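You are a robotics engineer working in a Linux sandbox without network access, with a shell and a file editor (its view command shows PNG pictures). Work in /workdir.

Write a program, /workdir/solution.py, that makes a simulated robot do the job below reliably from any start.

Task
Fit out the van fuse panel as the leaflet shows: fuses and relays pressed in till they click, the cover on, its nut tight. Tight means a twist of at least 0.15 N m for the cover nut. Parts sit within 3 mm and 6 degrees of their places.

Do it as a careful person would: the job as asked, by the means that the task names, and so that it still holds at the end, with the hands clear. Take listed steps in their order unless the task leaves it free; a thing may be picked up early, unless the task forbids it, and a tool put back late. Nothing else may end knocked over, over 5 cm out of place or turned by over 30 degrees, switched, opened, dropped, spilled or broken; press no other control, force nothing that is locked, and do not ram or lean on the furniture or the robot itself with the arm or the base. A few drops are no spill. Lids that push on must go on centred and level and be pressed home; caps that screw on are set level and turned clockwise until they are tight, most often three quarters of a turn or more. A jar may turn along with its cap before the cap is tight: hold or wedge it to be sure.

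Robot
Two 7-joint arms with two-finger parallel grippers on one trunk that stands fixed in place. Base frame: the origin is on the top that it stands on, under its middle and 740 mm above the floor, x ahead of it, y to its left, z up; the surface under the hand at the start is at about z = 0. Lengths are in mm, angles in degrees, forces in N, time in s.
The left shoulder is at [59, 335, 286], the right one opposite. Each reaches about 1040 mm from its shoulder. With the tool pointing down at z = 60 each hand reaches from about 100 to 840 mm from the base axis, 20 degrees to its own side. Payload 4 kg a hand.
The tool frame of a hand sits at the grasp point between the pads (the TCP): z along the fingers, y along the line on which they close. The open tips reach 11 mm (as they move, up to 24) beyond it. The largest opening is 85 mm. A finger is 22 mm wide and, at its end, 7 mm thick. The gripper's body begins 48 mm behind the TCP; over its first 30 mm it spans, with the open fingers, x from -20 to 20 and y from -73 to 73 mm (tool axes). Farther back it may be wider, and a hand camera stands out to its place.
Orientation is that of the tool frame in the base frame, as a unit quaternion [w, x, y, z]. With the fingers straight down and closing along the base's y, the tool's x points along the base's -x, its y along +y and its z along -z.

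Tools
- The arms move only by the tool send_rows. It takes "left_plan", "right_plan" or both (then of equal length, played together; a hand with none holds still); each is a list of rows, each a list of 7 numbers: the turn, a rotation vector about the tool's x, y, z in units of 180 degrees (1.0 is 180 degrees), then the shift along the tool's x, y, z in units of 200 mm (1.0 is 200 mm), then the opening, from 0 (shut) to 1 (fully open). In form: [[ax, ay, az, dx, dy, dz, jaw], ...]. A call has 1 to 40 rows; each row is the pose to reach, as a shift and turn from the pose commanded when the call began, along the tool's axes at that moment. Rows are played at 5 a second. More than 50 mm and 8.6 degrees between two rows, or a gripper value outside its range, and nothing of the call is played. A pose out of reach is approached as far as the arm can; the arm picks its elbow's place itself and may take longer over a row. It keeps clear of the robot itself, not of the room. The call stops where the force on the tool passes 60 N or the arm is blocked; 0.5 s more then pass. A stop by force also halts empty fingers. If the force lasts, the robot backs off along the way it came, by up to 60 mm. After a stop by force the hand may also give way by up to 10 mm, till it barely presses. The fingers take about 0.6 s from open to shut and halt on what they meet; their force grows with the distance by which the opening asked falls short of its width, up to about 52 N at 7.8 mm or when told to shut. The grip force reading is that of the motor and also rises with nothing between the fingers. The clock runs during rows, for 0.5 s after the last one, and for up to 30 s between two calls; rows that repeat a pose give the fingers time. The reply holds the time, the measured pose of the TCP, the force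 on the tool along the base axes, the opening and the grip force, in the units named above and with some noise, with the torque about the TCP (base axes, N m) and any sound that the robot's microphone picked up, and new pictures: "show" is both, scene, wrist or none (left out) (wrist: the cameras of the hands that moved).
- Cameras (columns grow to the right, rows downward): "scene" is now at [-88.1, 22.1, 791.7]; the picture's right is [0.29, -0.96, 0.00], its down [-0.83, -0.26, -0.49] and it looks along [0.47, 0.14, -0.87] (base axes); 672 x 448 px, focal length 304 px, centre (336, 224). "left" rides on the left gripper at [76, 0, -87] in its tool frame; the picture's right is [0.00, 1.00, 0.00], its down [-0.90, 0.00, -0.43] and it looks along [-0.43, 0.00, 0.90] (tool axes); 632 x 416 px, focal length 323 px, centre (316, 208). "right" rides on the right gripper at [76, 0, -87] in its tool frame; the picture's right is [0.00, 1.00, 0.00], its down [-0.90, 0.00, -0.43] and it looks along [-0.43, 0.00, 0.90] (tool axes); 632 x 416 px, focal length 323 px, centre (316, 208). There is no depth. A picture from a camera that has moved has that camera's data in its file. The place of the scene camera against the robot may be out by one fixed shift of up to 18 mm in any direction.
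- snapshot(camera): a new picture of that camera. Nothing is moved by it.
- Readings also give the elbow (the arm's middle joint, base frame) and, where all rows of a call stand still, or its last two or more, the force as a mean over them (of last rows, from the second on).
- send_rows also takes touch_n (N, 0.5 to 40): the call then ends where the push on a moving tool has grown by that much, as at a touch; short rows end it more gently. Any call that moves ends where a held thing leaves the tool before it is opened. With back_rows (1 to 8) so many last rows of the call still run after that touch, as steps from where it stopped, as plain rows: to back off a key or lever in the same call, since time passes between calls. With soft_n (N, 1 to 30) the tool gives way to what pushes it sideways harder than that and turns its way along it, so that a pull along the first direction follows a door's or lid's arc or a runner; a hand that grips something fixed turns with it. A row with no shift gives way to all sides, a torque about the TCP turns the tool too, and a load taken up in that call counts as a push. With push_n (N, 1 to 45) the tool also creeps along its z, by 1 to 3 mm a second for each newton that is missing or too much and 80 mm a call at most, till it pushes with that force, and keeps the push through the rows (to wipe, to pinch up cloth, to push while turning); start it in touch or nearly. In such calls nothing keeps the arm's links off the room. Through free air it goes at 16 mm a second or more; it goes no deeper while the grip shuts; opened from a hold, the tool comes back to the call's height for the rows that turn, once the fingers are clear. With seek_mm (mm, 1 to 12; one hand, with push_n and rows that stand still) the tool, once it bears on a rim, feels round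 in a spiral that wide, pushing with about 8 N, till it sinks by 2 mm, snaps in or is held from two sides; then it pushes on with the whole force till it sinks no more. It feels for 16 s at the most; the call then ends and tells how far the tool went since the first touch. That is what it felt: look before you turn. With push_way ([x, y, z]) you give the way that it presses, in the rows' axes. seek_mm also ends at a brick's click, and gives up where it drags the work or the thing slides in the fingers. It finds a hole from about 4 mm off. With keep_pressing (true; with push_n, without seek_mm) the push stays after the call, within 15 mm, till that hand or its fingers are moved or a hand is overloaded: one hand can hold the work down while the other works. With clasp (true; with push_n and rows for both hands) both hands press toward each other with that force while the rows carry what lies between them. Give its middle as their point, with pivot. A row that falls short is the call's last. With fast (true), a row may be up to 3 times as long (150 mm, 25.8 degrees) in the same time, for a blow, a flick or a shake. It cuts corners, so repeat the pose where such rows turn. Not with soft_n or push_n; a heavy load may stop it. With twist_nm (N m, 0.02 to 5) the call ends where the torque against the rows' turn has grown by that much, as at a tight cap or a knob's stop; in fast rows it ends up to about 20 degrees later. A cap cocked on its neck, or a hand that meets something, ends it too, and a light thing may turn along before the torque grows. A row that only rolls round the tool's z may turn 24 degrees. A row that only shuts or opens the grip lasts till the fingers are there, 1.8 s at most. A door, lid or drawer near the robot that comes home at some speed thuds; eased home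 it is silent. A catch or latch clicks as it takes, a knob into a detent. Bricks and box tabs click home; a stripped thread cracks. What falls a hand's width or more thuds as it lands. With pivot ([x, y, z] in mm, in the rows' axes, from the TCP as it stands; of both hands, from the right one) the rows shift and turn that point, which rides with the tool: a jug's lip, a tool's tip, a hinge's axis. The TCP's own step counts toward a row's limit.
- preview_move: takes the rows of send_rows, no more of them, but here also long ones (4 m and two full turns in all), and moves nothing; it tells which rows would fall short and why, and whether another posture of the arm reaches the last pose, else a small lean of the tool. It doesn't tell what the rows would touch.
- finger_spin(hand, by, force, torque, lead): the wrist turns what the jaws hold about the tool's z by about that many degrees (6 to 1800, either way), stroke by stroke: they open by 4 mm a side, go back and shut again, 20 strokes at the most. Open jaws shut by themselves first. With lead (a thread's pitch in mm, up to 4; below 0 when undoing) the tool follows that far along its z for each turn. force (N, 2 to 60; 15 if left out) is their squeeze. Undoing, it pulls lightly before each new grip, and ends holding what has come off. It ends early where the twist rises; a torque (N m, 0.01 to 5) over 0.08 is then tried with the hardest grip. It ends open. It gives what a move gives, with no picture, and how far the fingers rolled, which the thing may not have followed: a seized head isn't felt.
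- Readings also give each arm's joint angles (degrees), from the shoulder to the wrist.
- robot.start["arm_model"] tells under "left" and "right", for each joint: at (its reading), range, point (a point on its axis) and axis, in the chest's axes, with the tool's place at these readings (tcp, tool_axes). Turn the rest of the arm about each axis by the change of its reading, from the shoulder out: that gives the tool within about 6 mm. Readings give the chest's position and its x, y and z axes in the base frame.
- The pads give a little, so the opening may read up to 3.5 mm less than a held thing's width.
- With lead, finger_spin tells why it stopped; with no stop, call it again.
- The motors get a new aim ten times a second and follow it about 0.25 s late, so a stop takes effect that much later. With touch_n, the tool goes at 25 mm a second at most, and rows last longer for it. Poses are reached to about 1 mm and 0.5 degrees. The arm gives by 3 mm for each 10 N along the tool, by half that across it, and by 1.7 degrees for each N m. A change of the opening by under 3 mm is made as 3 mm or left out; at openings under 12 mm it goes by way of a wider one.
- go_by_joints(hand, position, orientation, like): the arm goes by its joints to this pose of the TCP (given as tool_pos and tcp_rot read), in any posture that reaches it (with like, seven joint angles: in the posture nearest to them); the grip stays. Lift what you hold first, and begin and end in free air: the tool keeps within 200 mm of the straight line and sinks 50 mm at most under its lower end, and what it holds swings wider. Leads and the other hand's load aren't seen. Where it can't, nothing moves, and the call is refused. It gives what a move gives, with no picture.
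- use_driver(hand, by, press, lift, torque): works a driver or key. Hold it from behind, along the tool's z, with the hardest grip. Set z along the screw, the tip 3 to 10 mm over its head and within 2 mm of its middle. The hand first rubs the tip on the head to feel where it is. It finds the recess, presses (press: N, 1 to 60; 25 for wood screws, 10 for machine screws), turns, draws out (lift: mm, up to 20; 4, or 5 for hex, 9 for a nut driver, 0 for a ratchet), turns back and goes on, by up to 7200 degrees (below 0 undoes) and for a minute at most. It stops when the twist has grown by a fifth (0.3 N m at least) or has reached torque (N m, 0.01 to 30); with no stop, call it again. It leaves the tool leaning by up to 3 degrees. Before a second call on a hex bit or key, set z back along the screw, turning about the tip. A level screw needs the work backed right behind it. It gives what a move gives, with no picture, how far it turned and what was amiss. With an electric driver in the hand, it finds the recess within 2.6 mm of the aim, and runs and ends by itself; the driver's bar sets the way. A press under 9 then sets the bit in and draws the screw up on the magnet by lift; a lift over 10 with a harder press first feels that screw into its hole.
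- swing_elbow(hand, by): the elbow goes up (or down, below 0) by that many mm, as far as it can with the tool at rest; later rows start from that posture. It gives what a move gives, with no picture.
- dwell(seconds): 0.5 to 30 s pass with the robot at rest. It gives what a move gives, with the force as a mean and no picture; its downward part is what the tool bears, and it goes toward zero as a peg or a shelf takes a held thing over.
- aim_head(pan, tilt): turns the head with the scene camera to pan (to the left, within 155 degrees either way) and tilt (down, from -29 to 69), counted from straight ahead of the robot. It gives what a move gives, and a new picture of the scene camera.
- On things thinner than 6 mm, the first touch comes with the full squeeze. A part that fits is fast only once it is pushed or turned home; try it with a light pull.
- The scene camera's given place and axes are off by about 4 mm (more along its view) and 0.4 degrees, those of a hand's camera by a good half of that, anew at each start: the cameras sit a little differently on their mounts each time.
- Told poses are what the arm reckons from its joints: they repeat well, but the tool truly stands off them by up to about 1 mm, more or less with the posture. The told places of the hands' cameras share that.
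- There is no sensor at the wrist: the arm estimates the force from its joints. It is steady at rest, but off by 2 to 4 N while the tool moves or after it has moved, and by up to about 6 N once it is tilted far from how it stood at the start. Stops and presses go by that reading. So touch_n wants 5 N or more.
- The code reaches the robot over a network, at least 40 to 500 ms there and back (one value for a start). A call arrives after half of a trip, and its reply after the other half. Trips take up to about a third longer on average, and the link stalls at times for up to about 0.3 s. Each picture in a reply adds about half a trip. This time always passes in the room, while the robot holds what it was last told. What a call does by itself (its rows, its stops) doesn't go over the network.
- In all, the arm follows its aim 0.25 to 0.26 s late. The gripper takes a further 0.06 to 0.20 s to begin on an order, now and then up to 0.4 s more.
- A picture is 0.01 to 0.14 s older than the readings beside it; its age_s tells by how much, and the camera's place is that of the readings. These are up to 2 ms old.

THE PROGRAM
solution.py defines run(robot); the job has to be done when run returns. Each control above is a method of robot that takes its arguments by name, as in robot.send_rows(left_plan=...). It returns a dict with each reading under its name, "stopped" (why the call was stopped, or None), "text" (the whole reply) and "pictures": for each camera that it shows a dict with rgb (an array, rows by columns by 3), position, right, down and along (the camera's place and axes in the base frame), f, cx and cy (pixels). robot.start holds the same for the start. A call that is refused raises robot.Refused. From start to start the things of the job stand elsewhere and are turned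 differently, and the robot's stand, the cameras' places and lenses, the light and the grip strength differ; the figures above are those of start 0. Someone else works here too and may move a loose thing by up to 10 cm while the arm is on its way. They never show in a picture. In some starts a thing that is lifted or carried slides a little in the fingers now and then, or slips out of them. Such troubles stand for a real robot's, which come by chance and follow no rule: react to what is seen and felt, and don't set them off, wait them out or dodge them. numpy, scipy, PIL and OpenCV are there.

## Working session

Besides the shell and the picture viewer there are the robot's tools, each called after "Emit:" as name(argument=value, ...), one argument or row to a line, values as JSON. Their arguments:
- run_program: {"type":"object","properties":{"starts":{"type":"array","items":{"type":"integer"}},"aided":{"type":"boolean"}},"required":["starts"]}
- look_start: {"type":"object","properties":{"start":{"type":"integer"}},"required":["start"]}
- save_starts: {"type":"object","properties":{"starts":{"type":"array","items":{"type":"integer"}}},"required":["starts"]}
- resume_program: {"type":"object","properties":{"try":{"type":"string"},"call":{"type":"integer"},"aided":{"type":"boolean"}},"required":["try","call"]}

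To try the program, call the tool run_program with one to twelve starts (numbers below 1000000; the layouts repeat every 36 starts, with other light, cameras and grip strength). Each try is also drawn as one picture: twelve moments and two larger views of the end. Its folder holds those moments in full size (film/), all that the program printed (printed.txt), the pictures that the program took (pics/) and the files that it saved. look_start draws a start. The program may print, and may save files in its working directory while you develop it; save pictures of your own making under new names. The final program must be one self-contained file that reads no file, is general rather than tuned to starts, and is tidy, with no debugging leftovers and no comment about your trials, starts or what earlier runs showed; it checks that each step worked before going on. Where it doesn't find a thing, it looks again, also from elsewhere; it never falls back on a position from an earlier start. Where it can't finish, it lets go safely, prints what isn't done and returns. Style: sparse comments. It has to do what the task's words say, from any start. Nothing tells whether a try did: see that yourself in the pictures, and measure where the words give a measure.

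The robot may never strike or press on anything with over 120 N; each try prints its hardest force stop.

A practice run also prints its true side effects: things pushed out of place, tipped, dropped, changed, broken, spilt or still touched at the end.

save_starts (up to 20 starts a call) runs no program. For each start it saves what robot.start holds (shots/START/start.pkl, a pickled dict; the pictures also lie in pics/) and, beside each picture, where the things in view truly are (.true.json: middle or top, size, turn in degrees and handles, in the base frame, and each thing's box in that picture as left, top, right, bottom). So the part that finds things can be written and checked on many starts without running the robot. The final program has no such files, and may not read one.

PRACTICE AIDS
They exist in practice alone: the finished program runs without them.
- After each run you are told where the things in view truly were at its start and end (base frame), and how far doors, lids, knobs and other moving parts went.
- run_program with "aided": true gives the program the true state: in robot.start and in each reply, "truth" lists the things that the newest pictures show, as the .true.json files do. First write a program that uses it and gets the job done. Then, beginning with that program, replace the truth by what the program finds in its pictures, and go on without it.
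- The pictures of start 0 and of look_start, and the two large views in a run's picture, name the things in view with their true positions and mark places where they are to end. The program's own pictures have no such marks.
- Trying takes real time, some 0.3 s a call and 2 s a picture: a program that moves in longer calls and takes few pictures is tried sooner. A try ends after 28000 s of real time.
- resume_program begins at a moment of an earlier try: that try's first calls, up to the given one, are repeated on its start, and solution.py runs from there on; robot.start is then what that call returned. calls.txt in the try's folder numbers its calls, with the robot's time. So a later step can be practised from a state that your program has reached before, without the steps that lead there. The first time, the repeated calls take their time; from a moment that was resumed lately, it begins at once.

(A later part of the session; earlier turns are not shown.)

```bash
cd /workdir/dev/src; cat 10_base.py 20_see.py
```

```text
import collections
import contextlib
import functools
import itertools
import re

import cv2
import numpy as np
from scipy import ndimage
from scipy.spatial.distance import cdist
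from scipy.spatial.transform import Rotation

X, Y, Z = np.eye(3)
HANDS = ("left", "right")


def turn(axis, degrees):
    return Rotation.from_rotvec(unit(axis) * np.radians(degrees)).as_matrix()


def unit(v):
    v = np.asarray(v, float)
    return v / np.maximum(np.linalg.norm(v, axis=-1, keepdims=True), 1e-12)


def norm(v):
    return np.linalg.norm(v, axis=-1)


class Pose:
    """A rigid frame. `a * b` chains two frames, `a(points)` maps points out of a."""

    def __init__(self, p=(0, 0, 0), R=np.eye(3)):
        self.p, self.R = np.array(p, float), np.array(R, float)

    def __mul__(self, other):
        return Pose(self(other.p), self.R @ other.R)

    def __call__(self, points):
        return np.asarray(points, float) @ self.R.T + self.p

    @property
    def inv(self):
        return Pose(-self.R.T @ self.p, self.R.T)

    @property
    def rotvec(self):
        return Rotation.from_matrix(self.R).as_rotvec()

    def shifted(self, by):
        return Pose(self.p + by, self.R)

    def back(self, by):
        return self.shifted(-by * self.R[:, 2])

    def nudged(self, step):
        """Shift by step[:3] and turn by step[3:] about the frame's own origin, in outer axes."""
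        return Pose(self.p + step[:3], Rotation.from_rotvec(step[3:]).as_matrix() @ self.R)

    def apart(self, other):
        return norm(self.p - other.p), np.degrees(norm((self.inv * other).rotvec))


def frame(p, z, y):
    z = unit(z)
    x = unit(np.cross(y, z))
    return Pose(p, np.column_stack([x, np.cross(z, x), z]))


def flat(x, y, yaw, z=0.0):
    return Pose((x, y, z), turn(Z, yaw))


def yaw_of(v):
    return np.degrees(np.arctan2(v[1], v[0]))


def grid(*axes):
    return np.stack(np.meshgrid(*axes, indexing="ij"), -1).reshape(-1, len(axes))


class Chain:
    """Kinematics of one arm, for many postures at once."""

    def __init__(self, start, hand):
        model = start["arm_model"][hand]
        chest = Pose(start["chest position"], np.transpose(start["chest axes"]))
        self.limits = np.array(model["range"], float)
        self.points, self.axes = chest(model["point"]), unit(np.array(model["axis"]) @ chest.R.T)
        tool = chest * Pose(model["tcp"], Rotation.from_matrix(np.transpose(model["tool_axes"])).as_matrix())
        R, t = self.links(-np.array([model["at"]]))
        self.home = Pose(t[0, 6], R[0, 6]) * tool
        self.points = np.einsum("kij,kj->ki", R[0], self.points) + t[0]
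        self.axes = np.einsum("kij,kj->ki", R[0], self.axes)

    def links(self, Q):
        K = np.cross(np.eye(3), self.axes[:, None])
        a = np.radians(Q)[..., None, None]
        R = np.eye(3) + np.sin(a) * K + (1 - np.cos(a)) * (K @ K)
        t = self.points - np.einsum("nkij,kj->nki", R, self.points)
        for k in range(1, 7):
            t[:, k] = np.einsum("nij,nj->ni", R[:, k - 1], t[:, k]) + t[:, k - 1]
            R[:, k] = R[:, k - 1] @ R[:, k]
        return R, t

    def tools(self, Q):
        R, t = self.links(Q)
        return R[:, 6] @ self.home.p + t[:, 6], R[:, 6] @ self.home.R

    def tool(self, q):
        p, R = self.tools(np.array([q], float))
        return Pose(p[0], R[0])

    def settle(self, Q, p, rot, steps=5):
        """The nearest postures that put the tool at p, rot, and which of them get there within the limits."""
        Q = np.array(Q, float)
        for step in range(steps + 1):
            R, t = self.links(Q)
            tcp = R[:, 6] @ self.home.p + t[:, 6]
            off = rot @ (R[:, 6] @ self.home.R).transpose(0, 2, 1)
            error = np.hstack([p - tcp, 200 * Rotation.from_matrix(off).as_rotvec()])
            if step == steps:
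                break
            axes = np.einsum("nkij,kj->nki", R, self.axes)
            arms = tcp[:, None] - np.einsum("nkij,kj->nki", R, self.points) - t
            J = np.concatenate([np.cross(axes, arms), 200 * axes], 2)
            move = np.degrees(J @ np.linalg.solve(J.transpose(0, 2, 1) @ J + 20 * np.eye(6), error[..., None]))[..., 0]
            Q += move * np.minimum(1, 25 / np.maximum(np.abs(move).max(1, keepdims=True), 1e-9))
        return Q, (norm(error) < 0.5) & (self.slack(Q) > 0)

    def slack(self, Q):
        return np.minimum(Q - self.limits[:, 0], self.limits[:, 1] - Q).min(-1) - 3

    def postures(self, poses, swivels=np.arange(-88, 89, 22)):
        """Joint angles that reach the poses, and the index of the pose that each one reaches."""
        p, rot = np.array([a.p for a in poses]), np.array([a.R for a in poses])
        shoulder, elbow, wrist = self.points[[1, 3, 5]]
        upper, fore = elbow[2] - shoulder[2], wrist[2] - elbow[2]
        reach = p - (self.home.p[2] - wrist[2]) * rot[:, :, 2] - shoulder
        near = np.flatnonzero((norm(reach) > 235) & (norm(reach) < upper + fore - 8))
        if not len(near):
            return np.zeros((0, 7)), near
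        index, swivel, flip, twist = grid(near, swivels, (1, -1), (1, -1)).T
        way, span = unit(reach[index]), norm(reach[index])[:, None]
        side = unit(np.cross(Z, way))
        swivel = np.radians(swivel)[:, None]
        out = np.cos(swivel) * np.cross(way, side) + np.sin(swivel) * side
        along = (upper ** 2 - fore ** 2 + span ** 2) / (2 * span)
        up = unit(along * way + np.sqrt(upper ** 2 - along ** 2) * out)
        on = unit(span * way - upper * up)
        hinge = unit(np.cross(up, on))
        first = np.stack([np.cross(hinge, up), hinge, up], -1)
        second = np.stack([np.cross(hinge, on), hinge, on], -1)
        last = second.transpose(0, 2, 1) @ rot[index] @ self.home.R.T

        def euler(M, sign):
            return [np.arctan2(sign * M[:, 1, 2], sign * M[:, 0, 2]), sign * np.arccos(np.clip(M[:, 2, 2], -1, 1)),
                    np.arctan2(sign * M[:, 2, 1], -sign * M[:, 2, 0])]

        Q = np.degrees(np.column_stack(euler(first, flip) + [np.arccos((up * on).sum(1))] + euler(last, twist)))
        Q *= np.sign(self.axes.sum(1))
        keep = self.slack(Q) > -4
        if not keep.any():
            return Q[keep], index[keep]
        Q, good = self.settle(Q[keep], p[index[keep]], rot[index[keep]], 3)
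        return Q[good], index[keep][good]


class Box:
    def __init__(self, low, high):
        low, high = np.array(low, float), np.array(high, float)
        self.middle, self.half = (low + high) / 2, np.abs(high - low) / 2

    def corners(self, grow=0.0):
        return self.middle + (self.half + grow) * grid((-1, 1), (-1, 1), (-1, 1))

    def skin(self, step):
        points = grid(*[np.linspace(-1, 1, int(np.ceil(2 * h / step)) + 1) for h in self.half])
        return self.middle + self.half * points[np.abs(points).max(1) == 1]

    def edges(self):
        for k, s, t in itertools.product(range(3), (-1, 1), (-1, 1)):
            a, b, c = np.roll(np.eye(3), -k, 0)
            middle = self.middle + self.half * (s * b + t * c)
            yield middle - self.half * a, middle + self.half * a, s * b, t * c

    def spots(self, paint, step, normals=(X, Y, Z, -X, -Y, -Z)):
        """Patches of the faces: middle, normal, area and paint."""
        for normal in normals:
            counts = np.where(normal, 1, np.maximum(1, np.round(2 * self.half / step))).astype(int)
            area = np.prod(np.where(normal, 1, 2 * self.half / counts))
            for cell in grid(*[(2 * np.arange(n) + 1) / n - 1 for n in counts]):
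                yield self.middle + self.half * (cell + normal), normal, area, paint

    def blocks(self, eye, points, grow=0.0):
        """Whether the box cuts the lines from the eye to the points."""
        enter, leave = 0.0, 1.0
        for k in range(3):
            way = points[..., k] - eye[..., k]
            way = np.where(np.abs(way) < 1e-9, 1e-9, way)
            middle, half = (self.middle[k] - eye[..., k]) / way, (self.half[k] + grow) / np.abs(way)
            enter, leave = np.maximum(enter, middle - half), np.minimum(leave, middle + half)
        return enter < leave


def rectangle(x0, x1, y0, y1, z):
    ring = np.array([(x0, y0, z), (x1, y0, z), (x1, y1, z), (x0, y1, z)], float)
    return [(a, b, Z, Z) for a, b in zip(ring, np.roll(ring, -1, 0))]


def circle(radius, z, sides=24):
    angles = np.linspace(0, 2 * np.pi, sides + 1)
    ring = np.column_stack([radius * np.cos(angles), radius * np.sin(angles), np.full(sides + 1, z)])
    return [(a, b, Z, unit((a + b) * (1, 1, 0))) for a, b in zip(ring, ring[1:])]


class Outline:
    """Points along a thing's edges, each with the two faces that meet there, and the boxes that hide them."""

    def __init__(self, edges, solids, step):
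        self.solids = solids
        rows = []
        for a, b, one, other in edges:
            count = max(1, int(norm(b - a) / step))
            for s in (np.arange(count) + 0.5) / count:
                rows.append((a + s * (b - a), unit(b - a), one, other))
        self.points, self.along, self.one, self.other = np.array(rows, float).transpose(1, 0, 2)

    def visible(self, eye):
        """Which points the eye sees, and which of all lie on the silhouette."""
        sight = unit(eye - self.points)
        one, other = (sight * self.one).sum(1), (sight * self.other).sum(1)
        rim = np.minimum(one, other) < 0.02
        seen = (np.maximum(one, other) > 0.02) & (rim | (np.minimum(one, other) > 0.2))
        for solid in self.solids:
            seen &= ~solid.blocks(eye, self.points + 0.3 * sight, -0.05)
        return seen, rim


class Coat:
    """Patches of a thing's surface with their paints, and the box that may hide them."""

    def __init__(self, spots, core, blur):
        points, normals, areas, paints = zip(*spots)
        self.points, self.normals, self.areas = np.array(points), np.array(normals), np.array(areas)
        self.paints = {paint: np.flatnonzero(np.array(paints) == paint) for paint in sorted(set(paints))}
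        self.own = np.array([not paint.startswith("not ") for paint in paints])
        self.core, self.blur = core, blur


# Colours are taken relative to the table's. Hue range and least saturation of the strong ones:
TABLE_TINT = np.array([0.83, 1, 0.82], np.float32)
HUES = {"red": (-14, 13, 0.33), "orange": (13, 32, 0.48), "yellow": (33, 60, 0.53), "green": (102, 150, 0.33),
        "blue": (198, 240, 0.33), "tan": (20, 48, 0.25)}


def ramp(value, zero, width):
    return np.clip((value - zero) / width, -1, 1)


def band(value, low, high, width):
    return np.minimum(ramp(value, low, width), ramp(value, high, -width))


class Lens:
    """What is learnt of a camera: the corrections to its told pose, and how the table looks in it."""

    def __init__(self):
        self.shift, self.fix, self.table = np.zeros(3), Pose(), 80 * TABLE_TINT


class View:
    """One picture. `screens` and `fingers` are posed boxes, `balls` spheres, that show the robot itself."""

    def __init__(self, picture, lens):
        self.rgb = np.asarray(picture["rgb"], np.float32)
        axes = np.column_stack([picture["right"], picture["down"], picture["along"]])
        self.told = Pose(picture["position"], Rotation.from_matrix(axes).as_matrix())
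        self.lens, self.screens, self.fingers, self.balls = lens, [], [], np.zeros((0, 4))
        self.f, self.centre = picture["f"], np.array([picture["cx"], picture["cy"]]) - 0.5
        self.size = np.array(self.rgb.shape[1::-1])
        self.tone = cv2.GaussianBlur(np.sqrt(self.rgb + 8), (0, 0), 0.7)
        smooth = cv2.blur(self.rgb, (5, 5)) + 2
        red, blue = np.log(smooth[..., 0] / smooth[..., 1]), np.log(smooth[..., 2] / smooth[..., 1])
        plain = (red > -0.4) & (red < -0.08) & (blue > -0.38) & (blue < -0.04) & (smooth[..., 1] > 35)
        plain = ndimage.minimum_filter(plain, 9)
        if plain.mean() > 0.02:
            lens.table = np.median(self.rgb[plain], 0)
        self.colour = cv2.GaussianBlur(self.rgb, (0, 0), 0.6) / lens.table * TABLE_TINT + 0.02
        self.mask()

    @property
    def pose(self):
        return self.told.shifted(self.lens.shift) * self.lens.fix

    def pixels(self, local):
        return self.centre + self.f * local[..., :2] / np.maximum(local[..., 2:], 1)

    def project(self, points):
        return self.pixels(self.pose.inv(points))

    def scale(self, points):
        """Pixels per mm."""
        return self.f / norm(points - self.pose.p)

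    def inside(self, uv, border=3):
        return ((uv > border) & (uv < self.size - 1 - border)).all(-1)

    def on_plane(self, uv, z):
        uv = (np.asarray(uv, float) - self.centre) / self.f
        way = np.concatenate([uv, np.ones_like(uv[..., :1])], -1) @ self.pose.R.T
        return self.pose.p + way * (z - self.pose.p[2]) / np.minimum(way[..., 2:], -1e-3)

    def mask(self, screens=(), fingers=True):
        """From now on, leave out the pixels that show the robot or these screens."""
        screens = self.screens + self.fingers * fingers + list(screens)
        hulls = [pose(box.corners())[:, None] + grow * BALL for pose, boxes, grow in screens for box in boxes]
        hulls += [ball[:3] + ball[3] * BALL for ball in self.balls]
        self.open, self.maps, camera = np.ones(self.rgb.shape[:2], np.uint8), {}, self.pose.inv
        for hull in hulls:
            local = camera(np.maximum(hull.reshape(-1, 3), (-np.inf, -np.inf, 0)))
            if local[:, 2].max() > 20:
                local[:, 2] = np.maximum(local[:, 2], 20)
                cv2.fillConvexPoly(self.open, cv2.convexHull(np.round(self.pixels(local)).astype(np.int32)), 0)

    def sees(self, points):
        local = self.pose.inv(points)
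        uv = self.pixels(local)
        return (local[..., 2] > 30) & self.inside(uv) & (sample(self.open, uv) > 0)

    def clarity(self, model, pose):
        """Pixels per mm on a thing, less for what is hidden of it."""
        return self.scale(pose.p) * self.sees(pose(model.coat.points[model.coat.own])).mean() ** 2

    def paint(self, name, blur=0.0):
        """For each pixel, from -1 to 1, whether it has that paint; 0 where nothing can be told."""
        blur = 0 if blur < 0.6 else round(2 * np.log2(blur)) / 2 + 1
        if (name, blur) not in self.maps:
            self.maps[name, blur] = cv2.GaussianBlur(self.paint(name), (0, 0), 2 ** (blur - 1)) if blur \
                else (self.likeness(name) * self.open).astype(np.float32)
        return self.maps[name, blur]

    def likeness(self, name):
        if name.startswith("not "):
            return -np.maximum(self.likeness(name[4:]), 0)
        hue, saturation, bright = cv2.split(cv2.cvtColor(self.colour, cv2.COLOR_RGB2HSV))
        if name in HUES:
            low, high, least = HUES[name]
            least *= 0.8 if self.told.p[2] > 600 else 1  # from afar, small things blur into the table
            hued = band((hue + 60) % 360 - 60, low, high, 3)
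            return np.minimum.reduce([hued, ramp(saturation, least, 0.07), ramp(bright, 0.25, 0.1)])
        red, blue = np.log(self.colour[..., 0] / self.colour[..., 1]), np.log(self.colour[..., 2] / self.colour[..., 1])
        grey = np.minimum(band(red, -0.09, 0.15, 0.04), band(blue, -0.25, 0.25, 0.06))
        if name == "grey":
            return np.minimum(grey, np.clip(bright - 0.3, 0.15, 1))
        if name == "paper":
            return np.minimum.reduce([band(red, -0.08, 0.2, 0.04), band(blue, -0.45, 0.1, 0.06), np.clip(bright - 0.2, 0, 1)])
        if name == "light":
            return np.minimum(grey, ramp(bright, 0.95, 0.2))
        if name == "dark":
            return np.minimum(ramp(red, -0.1, 0.04), ramp(bright, 0.95, -0.15))
        table = np.minimum.reduce([band(red, -0.32, -0.1, 0.04), band(blue, -0.36, -0.06, 0.04), ramp(bright, 0.4, 0.1)])
        if name == "table":
            return table
        # Clear plastic looks paler and bluer than the table round it.
        haze = cv2.GaussianBlur(blue + 0.5 * np.log(bright), (0, 0), 1)
        size = tuple(self.size // 8)
        weight = cv2.resize(((table > 0) & (self.open > 0)).astype(np.float32), size, interpolation=cv2.INTER_AREA) > 0.99
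        level, small = 0.0, cv2.resize(haze, size, interpolation=cv2.INTER_AREA)
        keep = weight
        for _ in range(3):
            level = cv2.GaussianBlur(small * keep, (0, 0), 7) / (cv2.GaussianBlur(np.float32(keep), (0, 0), 7) + 1e-9)
            keep = weight & (small < level + 0.04)
        hazy = ramp(haze - cv2.resize(level, tuple(self.size)), 0.055, 0.04)
        if name == "bare":
            return np.minimum(table, -hazy)
        return np.minimum.reduce([hazy, band(red, -0.32, -0.02, 0.03), ramp(blue, 0.2, -0.05)])

    def agreement(self, coat, colour, p, R):
        """For each pose, how many pixels speak for the coat there less those against it, and how many it covers."""
        camera = self.pose
        p, R = (p - camera.p) @ camera.R, camera.R.T @ R
        eye = -np.einsum("nji,nj->ni", R, p)[:, None]
        local = coat.points @ R.transpose(0, 2, 1) + p[:, None]
        facing = np.maximum(((eye - coat.points) * coat.normals).sum(2), 0)
        weight = coat.areas * facing * self.f ** 2 / norm(local) ** 3 * (local[..., 2] > 30)
        if coat.core is not None:
            weight *= ~coat.core.blocks(eye, coat.points, -0.2)
        uv = self.pixels(local)
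        blur = coat.blur * self.f / np.median(norm(p))
        votes = sum((weight[:, index] * sample(self.paint(colour if paint == "own" else paint, blur), uv[:, index])).sum(1)
                    for paint, index in coat.paints.items())
        return votes, (weight * sample(self.open, uv)) @ coat.own

    def creases(self):
        """How near each pixel is to an edge; eight maps, one below the other, for the ways in which it may run."""
        gx, gy = (cv2.Sobel(self.tone, cv2.CV_32F, k, 1 - k) / 8 for k in (1, 0))
        steepest, maps = np.sqrt((gx ** 2 + gy ** 2).sum(2)), []
        for angle in np.arange(8) * np.pi / 8:
            across = np.array([-np.sin(angle), np.cos(angle)], np.float32)
            slope = norm(gx * across[0] + gy * across[1])
            beside = [cv2.warpAffine(slope, np.c_[np.eye(2), s * across], tuple(self.size)) for s in (-1, 1)]
            crest = (slope >= np.maximum(*beside)) * (slope > 0.85 * steepest) * np.clip((slope - 0.06) / 0.2, 0, 1)
            crest = crest.astype(np.float32)
            maps.append(np.maximum.reduce([cv2.dilate(crest, np.ones((k, k))) * (1.2 - 0.2 * k) for k in (1, 3, 5)]))
        return np.vstack(maps)

    def trace(self, outline, pose, shifts):
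        """For each shift of the pose, the share of the outline near edges; those that the shifts move count most."""
        seen = outline.visible(pose.inv(self.pose.p))[0]
        points = pose(outline.points[seen])
        along = unit(self.project(points + outline.along[seen] @ pose.R.T) - self.project(points))
        way = np.round(np.arctan2(along[:, 1], along[:, 0]) * 8 / np.pi) % 8
        uv = self.project(points + shifts[:, None])
        weight = (uv * along[:, ::-1] * (1, -1)).sum(2).std(0) + 0.1
        shown = self.inside(uv) * sample(self.open, uv)
        weight *= shown.any(0)
        return np.where(shown, sample(self.creases, uv + np.outer(way, (0, self.size[1]))), 0.2) @ weight / max(weight.sum(), 1)

    def match(self, outline, local, reach):
        """Seek the outline's edges in the picture, across themselves; `local` is its pose in the camera's frame."""
        seen, rim = outline.visible(local.inv.p)
        uv = self.pixels(local(outline.points))
        index = np.flatnonzero(seen & self.inside(uv, reach + 2) & (sample(self.open, uv) > 0))
        uv = uv[index]
        along = unit(self.pixels(local(outline.points[index] + 0.1 * outline.along[index])) - uv)
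        across = along[:, ::-1] * (1, -1)
        steps = np.arange(-reach - 1, reach + 1.01, 0.5)
        lines = uv[:, None] + steps[:, None] * across[:, None]
        profile = sum(sample(self.tone, lines + s * along[:, None]) for s in (-1, 0, 1)) / 3
        slope = norm(profile[:, 2:] - profile[:, :-2])
        before, here, after = slope[:, :-2], slope[:, 1:-1], slope[:, 2:]
        merit = np.sqrt(here) * (here >= before) * (here >= after) * np.exp(-0.7 * (steps[2:-2] / reach) ** 2)
        best = np.arange(len(index)), merit.argmax(1)
        a, b, c = before[best], here[best], after[best]
        offset = steps[2:-2][best[1]] + 0.25 * np.clip((c - a) / np.maximum(2 * b - a - c, 1e-6), -1, 1)
        weight = np.clip((b - 0.08) / 0.4, 0, 1) * (merit[best] > 0) * np.where(rim[index], 1, 0.6)
        return index, across, (uv * across).sum(1) + offset, weight


BALL = 1.06 * unit(np.delete(grid(*[(-1, 0, 1)] * 3), 13, 0))


def sample(image, uv):
    spots = np.clip(uv.reshape(-1, 2), -9, 9999).astype(np.float32)
    count = len(spots)
    spots = np.vstack([spots, np.zeros((512 - count % 512, 2), np.float32)]).reshape(-1, 512, 2)
    values = cv2.remap(image, spots, None, cv2.INTER_LINEAR)
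    return values.reshape(-1, *image.shape[2:])[:count].reshape(uv.shape[:-1] + image.shape[2:])


def align(sights, place, spread, reaches=(6, 4, 3, 2, 2)):
    """Move outlines onto the edges in pictures.

    sights: (outline, view) pairs. place(x) gives their poses in the cameras' frames; x starts at zero and is
    expected within `spread`. Returns x and the share of the edge points that were found in place.
    """
    spread = np.asarray(spread, float)
    x, share = np.zeros(len(spread)), 0.0
    for reach in reaches:
        found = [view.match(outline, local, reach) for (outline, view), local in zip(sights, place(x))]
        weight = np.concatenate([m[3] for m in found])
        if len(weight) < 8:
            return x, 0.0

        def misfit(x):
            return np.concatenate([(view.pixels(local(outline.points[m[0]])) * m[1]).sum(1) - m[2]
                                   for (outline, view), local, m in zip(sights, place(x), found)])

        error = misfit(x)
        J = np.column_stack([(misfit(x + d) - error) * 1e3 for d in np.diag(spread) / 1e3])
        step = np.zeros(len(x))
        for scale in reach * np.array([0.6, 0.4, 0.3, 0.25]):
            w = weight / (1 + ((error + J @ step) / scale) ** 2) ** 2
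            step = -np.linalg.solve((J.T * w) @ J + np.eye(len(x)), (J.T * w) @ error + x / spread)
        x = x + step * spread
        share = np.mean(np.minimum(2 * weight, 1) * (np.abs(error + J @ step) < 1))
    return x, share


def freedoms(shifts, turns, mm, degrees):
    """The ways in which a pose may vary, each with its usual size."""
    return np.array([np.r_[mm * np.array(v), 0, 0, 0] for v in shifts]
                    + [np.r_[0, 0, 0, np.radians(degrees) * np.array(v)] for v in turns])


def climb(views, coat, colour, pose, ways, rounds=7):
    """The pose nearby where the coat agrees best with the pictures, its votes, and the area that it covers."""
    rng = np.random.default_rng(0)
    for k in range(rounds):
        steps = rng.normal(size=(14 * len(ways), len(ways))) @ ways * 0.65 ** k
        steps[0] = 0
        p, R = pose.p + steps[:, :3], Rotation.from_rotvec(steps[:, 3:]).as_matrix() @ pose.R
        votes, area = np.sum([view.agreement(coat, colour, p, R) for view in views], 0)
        best = votes.argmax()
        pose = Pose(p[best], R[best])
    return pose, votes[best], area[best]


def snap(views, outline, pose, ways, reaches=(4, 3, 2, 2)):
    """The pose nearby where the outline lies on the pictures' edges, and the share of it that does."""
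    cameras = [view.pose.inv for view in views]
    x, share = align([(outline, view) for view in views], lambda x: [c * pose.nudged(x @ ways) for c in cameras],
                     np.ones(len(ways)), reaches)
    return pose.nudged(x @ ways), share
```

```bash
cd /workdir/dev/src; cat 30_models.py 40_room.py 50_drive.py
```

```text
class Model:
    """A kind of thing: the boxes that it fills, its look, and the ways in which it can rest (which axis is up)."""

    def __init__(self, boxes, coat, outline=None, rests=(Z,), turns=range(0, 180, 10)):
        self.boxes, self.body, self.coat, self.outline = boxes, boxes[0], coat, outline
        self.corners = np.vstack([box.corners() for box in boxes])
        low, high = self.corners.min(0), self.corners.max(0)
        half = (high - low) / 2
        count = int(np.ceil(half[0] / half[1]))
        self.balls = np.array([(*((low + high) / 2 + x * X), norm(half / (count, 1, 1)))
                               for x in half[0] * (np.arange(1, 2 * count) / count - 1)])
        self.rests = [[turn(Z, yaw) @ frame((0, 0, 0), up, np.roll(up, -1)).R.T for yaw in turns] for up in rests]


def plug_model(thick, wide, tall, bevel, pin_rows, pin_span, pin_length, pin_paint, marks=()):
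    """A fuse or relay, from its body's middle: z runs from the pins to the head, x across the pins' flat side."""
    half = np.array([thick, wide, tall]) / 2
    body = Box(-half, half)
    pins = [Box((x - 0.4, s * pin_span[0], -half[2] - pin_length), (x + 0.4, s * pin_span[1], -half[2]))
            for x in pin_rows for s in (-1, 1)]
    spots = list(body.spots("own", 5.5)) + [spot for pin in pins for spot in pin.spots(pin_paint, 4, (X, -X))]
    rounded = Box(bevel - half, half - bevel)
    edges = list(rounded.edges()) + [e for pin in pins for e in pin.edges() if norm(e[1] - e[0]) > 2 and e[0][2] < -half[2]]
    edges += [edge for x in marks for edge in rectangle(x - 0.8, x + 0.8, -10, 10, half[2] + 0.1)]
    reach = pin_rows[-1] + 0.4, pin_span[1], -half[2]
    boxes = [body, Box((-reach[0], -reach[1], reach[2] - pin_length), reach)]
    return Model(boxes, Coat(spots, body, 1.6), Outline(edges, [rounded] + pins, 1.5), (X, Y, -Z, Z), range(0, 360, 15))


# The panel's frame: on the table under the stud, x away from the terminals, y away from the label.
BOARD_TOP, LEDGE, POCKET_FLOOR, BLOCK_TOP, STUD_TOP = 12.0, 26.0, 30.0, 34.0, 78.0
FUSE_SLOTS, RELAY_SLOTS = (-72, -48, -24, 24, 48, 72), (-112, 112)


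def panel_model():
    board, skirt = Box((-190, -70, 0), (170, 60, BOARD_TOP)), Box((-141.8, -29.7, BOARD_TOP), (141.8, 29.7, LEDGE))
    block = Box((-136.4, -24.5, LEDGE), (136.4, 24.5, BLOCK_TOP))
    stud, terminals = Box((-3, -3, BLOCK_TOP), (3, 3, STUD_TOP)), Box((-178, -25, BOARD_TOP), (-142, 25, 32))
    edges = rectangle(-136.4, 136.4, -24.5, 24.5, BLOCK_TOP) + list(skirt.edges())
    edges += rectangle(-189.8, 169.8, -69.8, 59.8, BOARD_TOP - 0.6) + rectangle(-135.2, 135.2, -62.2, -33.9, BOARD_TOP)
    for x in FUSE_SLOTS:
        edges += rectangle(x - 5.1, x + 5.1, -15, 15, BLOCK_TOP)
    for x in RELAY_SLOTS:
        edges += rectangle(x - 14.65, x + 14.65, -14.65, 14.65, BLOCK_TOP)
        for slit in (x - 8, x + 8):
            edges += rectangle(slit - 1.3, slit + 1.3, -11.2, 11.2, POCKET_FLOOR)
    rims = [Box((-136.4, s * 15, LEDGE), (136.4, s * 24.5, BLOCK_TOP)) for s in (-1, 1)]
    solids = [Box((-136.4, -24.5, LEDGE), (136.4, 24.5, POCKET_FLOOR)), skirt, stud, terminals] + rims
    faces = [("dark", -136, 136, -24, 24, BLOCK_TOP), ("light", -135, 135, -62, -34, BOARD_TOP),
             ("tan", -142, 142, 30, 60, BOARD_TOP), ("tan", 142, 170, -70, 60, BOARD_TOP),
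             ("tan", -190, -142, -70, -25, BOARD_TOP), ("tan", -190, -142, 25, 60, BOARD_TOP)]
    spots = [spot for paint, x0, x1, y0, y1, z in faces for spot in Box((x0, y0, 0), (x1, y1, z)).spots(paint, 20, (Z,))]
    coat = Coat(spots, Box((-138, -26, 0), (138, 26, BLOCK_TOP)), 5)
    return Model([board, skirt, block, stud, terminals], coat, Outline(edges, solids, 3), turns=range(0, 360, 10))


def slab_model(length, width, height, paint, edges=None):
    box = Box((-length / 2, -width / 2, 0), (length / 2, width / 2, height))
    verge = [Box((-length / 2, s * (width / 2 + 3), 0), (length / 2, s * (width / 2 + 18), 0)) for s in (-1, 1)]
    verge += [Box((s * (length / 2 + 3), -width / 2, 0), (s * (length / 2 + 18), width / 2, 0)) for s in (-1, 1)]
    spots = list(box.spots(paint, 17, (X, Y, Z, -X, -Y))) + [s for v in verge for s in v.spots("not " + paint, 24, (Z,))]
    return Model([box], Coat(spots, box, 5), Outline(edges or list(box.edges()), [box], 4))


def nut_model():
    spots, edges = [], []
    for s in (-1, 1):
        edges += [(a, b, s * Z, side) for a, b, _, side in circle(11.75, 6.6 * s)]
        edges += [(a, b, s * Z, s * Z) for a, b, _, _ in circle(3.3, 7 * s, 10)]
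        spots += [(a, s * Z, 25, "own") for a, *_ in circle(10, 7 * s, 12) + circle(5.6, 7 * s, 6)]
        spots += [(a, unit(a * (1, 1, 0)), 34, "own") for a, *_ in circle(12.2, 3.5 * s, 16)]
        spots += [(7 * s * Z, s * Z, 60, "not yellow")]
    slices = [Box((-a, -b, -7), (a, b, 7)) for a, b in ((12.2, 3), (10.6, 7), (7, 10.6), (3, 12.2))]
    model = Model(slices, Coat(spots, None, 1.4), Outline(edges, [], 1.5), (Z, X), range(0, 180, 20))
    model.body = Box((-12.2, -12.2, -7), (12.2, 12.2, 7))
    return model


def leaflet_model():
    """A sheet that leans back on a prop; x runs along its foot, and it faces -y."""
    half, foot, ridge, top = 210, 96, 38, 265
    up = np.array([0, foot + ridge, top])
    normal = unit(np.cross(X, up))

    def patches(xs, shares, area, paint):
        return [(x * X - foot * Y + share * up, normal, area, paint) for x, share in grid(xs, shares)]

    xs, shares = np.linspace(-190, 190, 10), np.linspace(0.06, 0.94, 7)
    spots = patches(xs, shares, 1800, "paper") + patches((-228, 228), shares, 3000, "not paper")
    spots += patches(xs, [1.06], 3000, "not paper") + [((x, -foot - 16, 0), Z, 3000, "not paper") for x in xs]
    steps = [Box((-half, -foot + (foot + ridge) * h, top * h), (half, foot - (foot - ridge) * h, top * (h + 0.1)))
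             for h in np.arange(10) / 10]
    return Model(steps, Coat(spots, None, 10), turns=range(0, 360, 10))


PANEL, NUT, LEAFLET = panel_model(), nut_model(), leaflet_model()
FUSE = plug_model(8.9, 29.1, 21.3, 0.45, (0,), (4.45, 12.5), 12.7, "grey")
RELAY = plug_model(28, 28, 25, 0.2, (-8, 8), (3.9, 10.3), 11, "yellow", (-8, 8))
COVER = slab_model(280, 56, 36, "clear",
                   rectangle(-140, 140, -28, 28, 36) + [(a, b, Z, Z) for a, b, _, _ in circle(3.6, 36, 16)] * 3)
FUSE_HOLDER, RELAY_HOLDER = slab_model(250, 50, 16, "light"), slab_model(110, 50, 16, "light")
SPARE_FUSE, LABEL = Box((-5, -15, 16), (5, 15, 38)), Box((-135, -62, BOARD_TOP - 1), (135, -34, BOARD_TOP))
FUSE_HOLDER.boxes.append(SPARE_FUSE)

# The hand, in its tool frame.
DOWN = np.diag([-1.0, 1, -1])
MOUNT = Pose((75.65, 0, -86.9), np.column_stack([Y, turn(Y, -25.45) @ -X, turn(Y, -25.45) @ Z]))
FULL_OPEN = 85.2
GIVE = 0.3  # mm per N along the tool


def tip_reach(opening):
    return -32.6 + np.sqrt(57.15 ** 2 - (opening / 2 - 5.8) ** 2)


def hand_boxes(opening):
    half, tip = opening / 2, tip_reach(opening)
    boxes = []
    for s in (-1, 1):
        boxes += [Box((-11, s * half, tip - 37.5), (11, s * (half + 7.5), tip)),
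                  Box((-11, s * half, tip - 37.5), (11, s * (half + 13.5), tip - 5.5)),
                  Box((-19.5, s * half, tip - 54), (19.5, s * (half + 19), tip - 37)),
                  Box((-14, s * half, tip - 56), (14, s * (half + 33), tip - 41)),
                  Box((-19.5, s * half / 3, tip - 72), (19.5, s * min(half + 45, 75), tip - 54))]
    return boxes + [Box((-20, -64 - half / 4, -92), (20, 64 + half / 4, -48)), Box((-57, -19, -132), (-30, 19, -80)),
                    Box((-39, -39, -150), (39, 39, -86))]


WRIST_BALLS = np.array([(0, 0, -110, 44), (0, 0, -150, 43), (0, 0, -195, 42), (0, 0, -240, 42), (-42, 0, -105, 33),
                        (80, 0, -97, 23), (52, 0, -113, 14), (52, -30, -157, 22), (52, 0, -157, 22), (52, 30, -157, 22)], float)


def hand_balls(opening):
    half, tip = opening / 2, tip_reach(opening)
    balls = [(0, 0, -72, 38)]
    for s in (-1, 1):
        balls += [(0, s * (half + 5), tip - 8, 13), (0, s * (half + 7), tip - 26, 15), (0, s * (half + 16), tip - 49, 22),
                  (0, s * (44 + half / 4), -68, 26)]
    return np.vstack([WRIST_BALLS, balls])


@functools.cache
def hand_skin(opening):
    return np.vstack([box.skin(5 if box.middle[2] > -20 else 9) for box in hand_boxes(opening)])


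# Joint, share of the way to the next joint, and radius of the balls that fill an arm.
ARM_BALLS = [(0, 0.2, 50), (0, 0.6, 52), (1, 0, 64), (1, 0.3, 54), (1, 0.6, 48), (2, 0, 48), (2, 0.35, 48),
             (2, 0.7, 54), (3, 0, 63), (3, 0.3, 52), (3, 0.55, 44), (3, 0.8, 42), (4, 0, 42), (4, 0.5, 46), (5, 0, 52)]


class Failed(Exception):
    """A step didn't work out; it may be tried again."""


class Stuck(Exception):
    """The job can't go on."""


class Thing:
    """`sharp` is the pixels per mm of the picture that its pose comes from, `fit` how well it matched there.

    It is `sure` if the latest picture showed it well, and `studied` if it was measured from several sides.
    """

    def __init__(self, name, model, pose, sharp=0.0, fit=0.0):
        self.name, self.model, self.pose, self.sharp, self.fit = name, model, pose, sharp, fit
        self.sure = self.studied = self.fitted = False

    def blocks(self):
        return [(self.pose * Pose(box.middle), box.half, 0) for box in self.model.boxes]

    def screen(self, grow):
        return self.pose, self.model.boxes, grow


def rod(a, b, radius):
    a, b = np.array(a, float), np.array(b, float)
    return frame((a + b) / 2, b - a, Y), np.array([0, 0, norm(b - a) / 2]), radius


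TRUNK = [rod((0, 0, 0), (0, 0, 35), 48), rod((-3, 0, 100), (-160, 0, 755), 24), rod((-150, 0, 790), (-105, 0, 795), 70),
         (Pose((-33, 0, 88)), np.array([105, 28, 13]), 1)]


def hand_blocks(pose, opening):
    return [(pose * Pose(box.middle), box.half, 0) for box in hand_boxes(opening)] \
        + [(pose * Pose(ball[:3]), np.zeros(3), ball[3]) for ball in WRIST_BALLS]


class Room:
    """Rounded boxes that the arms must keep off, and the table."""

    def __init__(self, blocks):
        self.p, self.R = np.array([b[0].p for b in blocks]), np.array([b[0].R for b in blocks])
        self.half, self.round = np.array([b[1] for b in blocks], float), np.array([b[2] for b in blocks], float)
        self.extent = np.einsum("bij,bj->bi", np.abs(self.R), self.half) + self.round[:, None]

    def gap(self, points, horizon=100):
        """Distance from each point to the nearest box, up to the horizon."""
        spots = points.reshape(-1, 3)
        gap = np.full(len(spots), float(horizon))
        x, y, z = np.ascontiguousarray(spots.T)
        for p, R, half, radius, extent in zip(self.p, self.R, self.half, self.round, self.extent + horizon):
            near = np.flatnonzero((z < p[2] + extent[2]) & (np.abs(x - p[0]) < extent[0]) & (np.abs(y - p[1]) < extent[1]))
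            if len(near):
                out = np.abs((spots[near] - p) @ R) - half
                gap[near] = np.minimum(gap[near], norm(np.maximum(out, 0)) + np.minimum(out.max(1), 0) - radius)
        return gap.reshape(points.shape[:-1])


def ball_gap(a, b):
    """Least distance between two sets of balls (x, y, z, radius), for each set along the leading axes."""
    square = (a[..., :3] ** 2).sum(-1)[..., None] + (b[..., :3] ** 2).sum(-1)[..., None, :] \
        - 2 * a[..., :3] @ np.swapaxes(b[..., :3], -1, -2)
    return (np.sqrt(np.maximum(square, 0)) - a[..., None, 3] - b[..., None, :, 3]).min((-1, -2))


class Arm:
    """`aim` is the pose commanded, `trail` the postures so far; `grip` is the `held` thing's pose in the tool's frame."""

    def __init__(self, start, name):
        self.name, self.chain, self.lens = name, Chain(start, name), Lens()
        points = self.chain.points
        self.ball_links = [k for k, _, _ in ARM_BALLS]
        self.ball_homes = np.array([(*(points[k] + s * (points[k + 1] - points[k])), r) for k, s, r in ARM_BALLS])
        self.foot = rod(points[0] * (1, 1, 0), points[0], 53)
        self.held, self.grip, self.trail = None, None, []
        self.read(start)
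        self.aim, self.jaw = self.pose, min(self.width, FULL_OPEN)

    def read(self, reply):
        w, *v = reply[self.name + "_tcp_rot"]
        self.pose = Pose(reply[self.name + "_tool_pos"], Rotation.from_quat([*v, w]).as_matrix())
        self.q, self.width = np.array(reply[self.name + "_joint angles"], float), reply[self.name + "_width"]
        self.force = np.array(reply[self.name + "_wrist_force"], float)
        if self.held:
            self.held.pose = self.pose * self.grip

    def balls(self, Q, opening=None, load=None):
        """The arm's balls, from the shoulder out, then the hand's and those of what it carries."""
        R, t = self.chain.links(np.atleast_2d(Q))
        hand = hand_balls(self.width if opening is None else opening)
        if load is not None:
            hand = np.vstack([hand, load])
        homes = np.vstack([self.ball_homes[:, :3], self.chain.home(hand[:, :3])])
        links = self.ball_links + [6] * len(hand)
        centres = np.einsum("nkij,kj->nki", R[:, links], homes) + t[:, links]
        radii = np.broadcast_to(np.r_[self.ball_homes[:, 3], hand[:, 3]][:, None], (*centres.shape[:2], 1))
        return np.concatenate([centres, radii], 2)

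    def blocks(self):
        return hand_blocks(self.pose, self.width)

    def holds(self):
        width = span(self.held.model, self.grip)
        return max(self.jaw + 1.5, width - 5) < self.width < width + 3

    def load(self):
        return None if self.held is None else placed(self.held.model.balls, self.grip)


def span(model, grip):
    return np.ptp(grip(model.corners)[:, 1])


def placed(balls, pose):
    return np.column_stack([pose(balls[:, :3]), balls[:, 3]])


ARM_END = len(ARM_BALLS)
WRIST_END = ARM_END + len(WRIST_BALLS)


def posture_gap(arm, Q, room, other, opening=None, load=None, fingers=True):
    """Clearance of postures from the room, the table, the other arm's balls and the arm's own lower links."""
    balls = arm.balls(Q, opening, load)
    if not fingers:
        balls = balls[:, :WRIST_END]
    moving = balls[:, 3:]
    gap = (np.minimum(room.gap(moving[..., :3]), moving[..., 2]) - moving[..., 3]).min(1)
    gap = np.minimum(gap, ball_gap(balls[:, ARM_END - 1:], balls[:, :6]))
    return np.minimum(gap, ball_gap(balls[:, 2:], other)) if other is not None else gap


def find_path(arm, goal, gap, margin, rng, tries=300):
    """Joint waypoints to the goal along which gap(Q) keeps the margin, or what it has at the ends."""
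    chain, start, trail = arm.chain, arm.q, arm.trail[-8:]
    ends = np.array([start, goal])
    end_gaps = gap(ends)

    def free(a, b):
        Q = np.linspace(a, b, int(np.abs(a - b)[:4].sum() / 2 + np.abs(a - b)[4:].sum() / 6) + 2)
        eased = end_gaps - 1 + 0.5 * np.abs(Q[:, None] - ends).max(2)
        return Q, gap(Q) >= np.minimum(margin, eased.min(1))

    def grow(tree, parents, target):
        nearest = int(norm((np.array(tree) - target) * (1, 1, 1, 1, 0.5, 0.5, 0.2)).argmin())
        Q, good = free(tree[nearest], target)
        count = len(Q) if good.all() else int(good.argmin()) - 2
        if count < 3 and not good.all():
            return None
        tree.append(Q[count - 1])
        parents.append(nearest)
        return good.all()

    def branch(tree, parents):
        index, nodes = len(tree) - 1, []
        while index is not None:
            nodes.append(tree[index])
            index = parents[index]
        return nodes

    if free(start, goal)[1].all():
        return [start, goal]
    sides, path = [([start], [None]), ([goal], [None])], None
    for k in range(tries):
        one, other = sides[k % 2], sides[1 - k % 2]
        target = start + rng.random() * (goal - start) + rng.normal(size=7) * (12 + 70 * k / tries)
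        target = np.clip(target, chain.limits[:, 0] + 5, chain.limits[:, 1] - 5)
        if trail and k > 20 and one is sides[0]:
            target = trail.pop()
        if grow(*one, target) is not None and grow(*other, one[0][-1]):
            path = branch(*sides[0])[::-1] + branch(*sides[1])[1:]
            break
    for _ in range(40 if path else 0):
        (i, s), (j, t) = [divmod(v, 1) for v in np.sort(rng.random(2)) * (len(path) - 1)]
        i, j = int(i), int(j)
        a, b = path[i] + s * (path[i + 1] - path[i]), path[j] + t * (path[j + 1] - path[j])
        if j > i and free(a, b)[1].all():
            path = path[:i + 1] + [a, b] + path[j + 1:]
    kept = [0]
    while path and kept[-1] < len(path) - 1:
        i = kept[-1]
        kept.append(next((j for j in range(len(path) - 1, i + 1, -1) if free(path[i], path[j])[1].all()), i + 1))
    return path and [path[i] for i in kept]


class Driver:
    """The robot's calls, with a record of where the arms are, what stands round them and what was heard."""

    def __init__(self, robot):
        self.robot, self.rng = robot, np.random.default_rng(0)
        self.arms = [Arm(robot.start, name) for name in HANDS]
        self.head = Lens()
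        self.things, self.walls, self.snapped = [], [], False

    def other(self, arm):
        return self.arms[1 - self.arms.index(arm)]

    @property
    def holder(self):
        return next((arm for arm in self.arms if arm.held), None)

    def room(self, without=None, extra=()):
        skipped = [without] + [arm.held for arm in self.arms]
        blocks = [block for thing in self.things if thing not in skipped for block in thing.blocks()]
        return Room(TRUNK + [arm.foot for arm in self.arms] + self.walls + blocks + list(extra))

    def call(self, control, **arguments):
        try:
            reply = getattr(self.robot, control)(**arguments)
        except self.robot.Refused as refusal:
            raise Failed(f"{control} was refused: {refusal}") from None
        if "left_tool_pos" in reply:
            for arm in self.arms:
                arm.read(reply)
        self.snapped |= bool(re.search("heard:.*(snap|click)", reply["text"]))
        return reply

    def view(self, picture, arm=None):
        view, grow = View(picture, arm.lens if arm else self.head), 2 if arm else 12
        view.arm = arm
        posts = TRUNK[:2] + TRUNK[3:] + [a.foot for a in self.arms]
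        view.screens = [(pose, [Box(-half, half)], radius) for pose, half, radius in posts]
        view.screens += [(a.pose, hand_boxes(a.width), 0 if arm and a.held else grow) for a in self.arms if a is not arm]
        view.balls = np.vstack([a.balls(a.q)[0, :ARM_END if a is arm else WRIST_END] for a in self.arms]) + (0, 0, 0, grow)
        if arm:
            view.tool = Pose(arm.pose.p, view.told.R @ MOUNT.R.T)
            view.told = view.tool * MOUNT
            view.fingers = [(view.tool, hand_boxes(arm.width)[:10], 1)]
        view.mask()
        return view

    def look(self, arm=None):
        camera = arm.name if arm else "scene"
        return self.view(self.call("snapshot", camera=camera)["pictures"][camera], arm)

    def look_round(self, pan):
        return self.view(self.call("aim_head", pan=pan, tilt=60)["pictures"]["scene"])

    def move(self, arm, *poses, jaw=None, step=25, hold=1, **options):
        """Go straight through the poses; the jaw takes its new opening from the first row on."""
        if jaw is not None:
            arm.jaw = float(np.clip(jaw, 0, FULL_OPEN))
        origin, way = arm.aim, []
        poses = [origin, *(poses or [origin])]
        step = max(step, sum(a.apart(b)[0] for a, b in itertools.pairwise(poses)) / 25)
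        for a, b in itertools.pairwise(poses):
            far, angle = a.apart(b)
            change = np.r_[b.p - a.p, Pose(R=b.R @ a.R.T).rotvec]
            count = int(max(1, np.ceil(far / step), np.ceil(angle / 6)))
            way += [a.nudged(change * k / count) for k in range(1, count + 1)]
        local = [origin.inv * pose for pose in way + way[-1:] * hold]
        rows = [[*(pose.rotvec / np.pi).tolist(), *(pose.p / 200).tolist(), arm.jaw / FULL_OPEN] for pose in local]
        reply = self.call("send_rows", **{arm.name + "_plan": rows}, **options)
        far, angle = arm.pose.apart(way[-1])
        if reply["stopped"]:
            arm.aim = arm.pose
        elif "push_n" in options:
            arm.aim = arm.pose.back(GIVE * arm.force @ arm.pose.R[:, 2])
        else:
            arm.aim = arm.pose if (far > 1.8 or angle > 2) and norm(arm.force) < 6 else way[-1]
        return reply

    def push(self, arm, newtons, *poses, **options):
        """Press straight down."""
        self.move(arm, *poses, push_n=newtons, push_way=(-Z @ arm.aim.R).tolist(), **options)

    def swing(self, arm, q, target=None):
        """Go by the joints to a posture, in legs short enough to keep near the straight line."""
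        legs = [q]
        while legs:
            leg = legs[-1]
            p = arm.chain.tools(np.linspace(arm.q, leg, 15))[0]
            line = p[-1] - p[0]
            stray = norm(p - p[0] - np.clip((p - p[0]) @ line / max(line @ line, 1), 0, 1)[:, None] * line).max()
            pose = target if target is not None and len(legs) == 1 else arm.chain.tool(leg)
            x, y, z, w = Rotation.from_matrix(pose.R).as_quat().tolist()
            try:
                if stray > 120 or p[:, 2].min() < min(p[0, 2], p[-1, 2]) - 25:
                    raise Failed("the way is crooked")
                reply = self.call("go_by_joints", hand=arm.name, position=pose.p.tolist(), orientation=[w, x, y, z],
                                  like=leg.tolist())
            except Failed:
                if np.abs(leg - arm.q).max() < 10:
                    raise
                legs.append((arm.q + leg) / 2)
                continue
            arm.aim = pose
            arm.trail.append(arm.q)
            if reply["stopped"] or arm.pose.apart(pose)[0] > 5 or np.abs(arm.q - legs.pop()).max() > 25:
                arm.aim = arm.pose
                raise Failed(f"the {arm.name} arm didn't get through: {reply['stopped']}")

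    def route(self, arm, q, margin=20):
        room, load = self.room(), arm.load()
        other = self.other(arm)
        other = other.balls(other.q, load=other.load())[0]
        return find_path(arm, q, lambda Q: posture_gap(arm, Q, room, other, load=load), margin, self.rng)

    def follow(self, arm, path, target=None):
        for waypoint in path[1:-1]:
            self.swing(arm, waypoint)
        self.swing(arm, path[-1], target)
```

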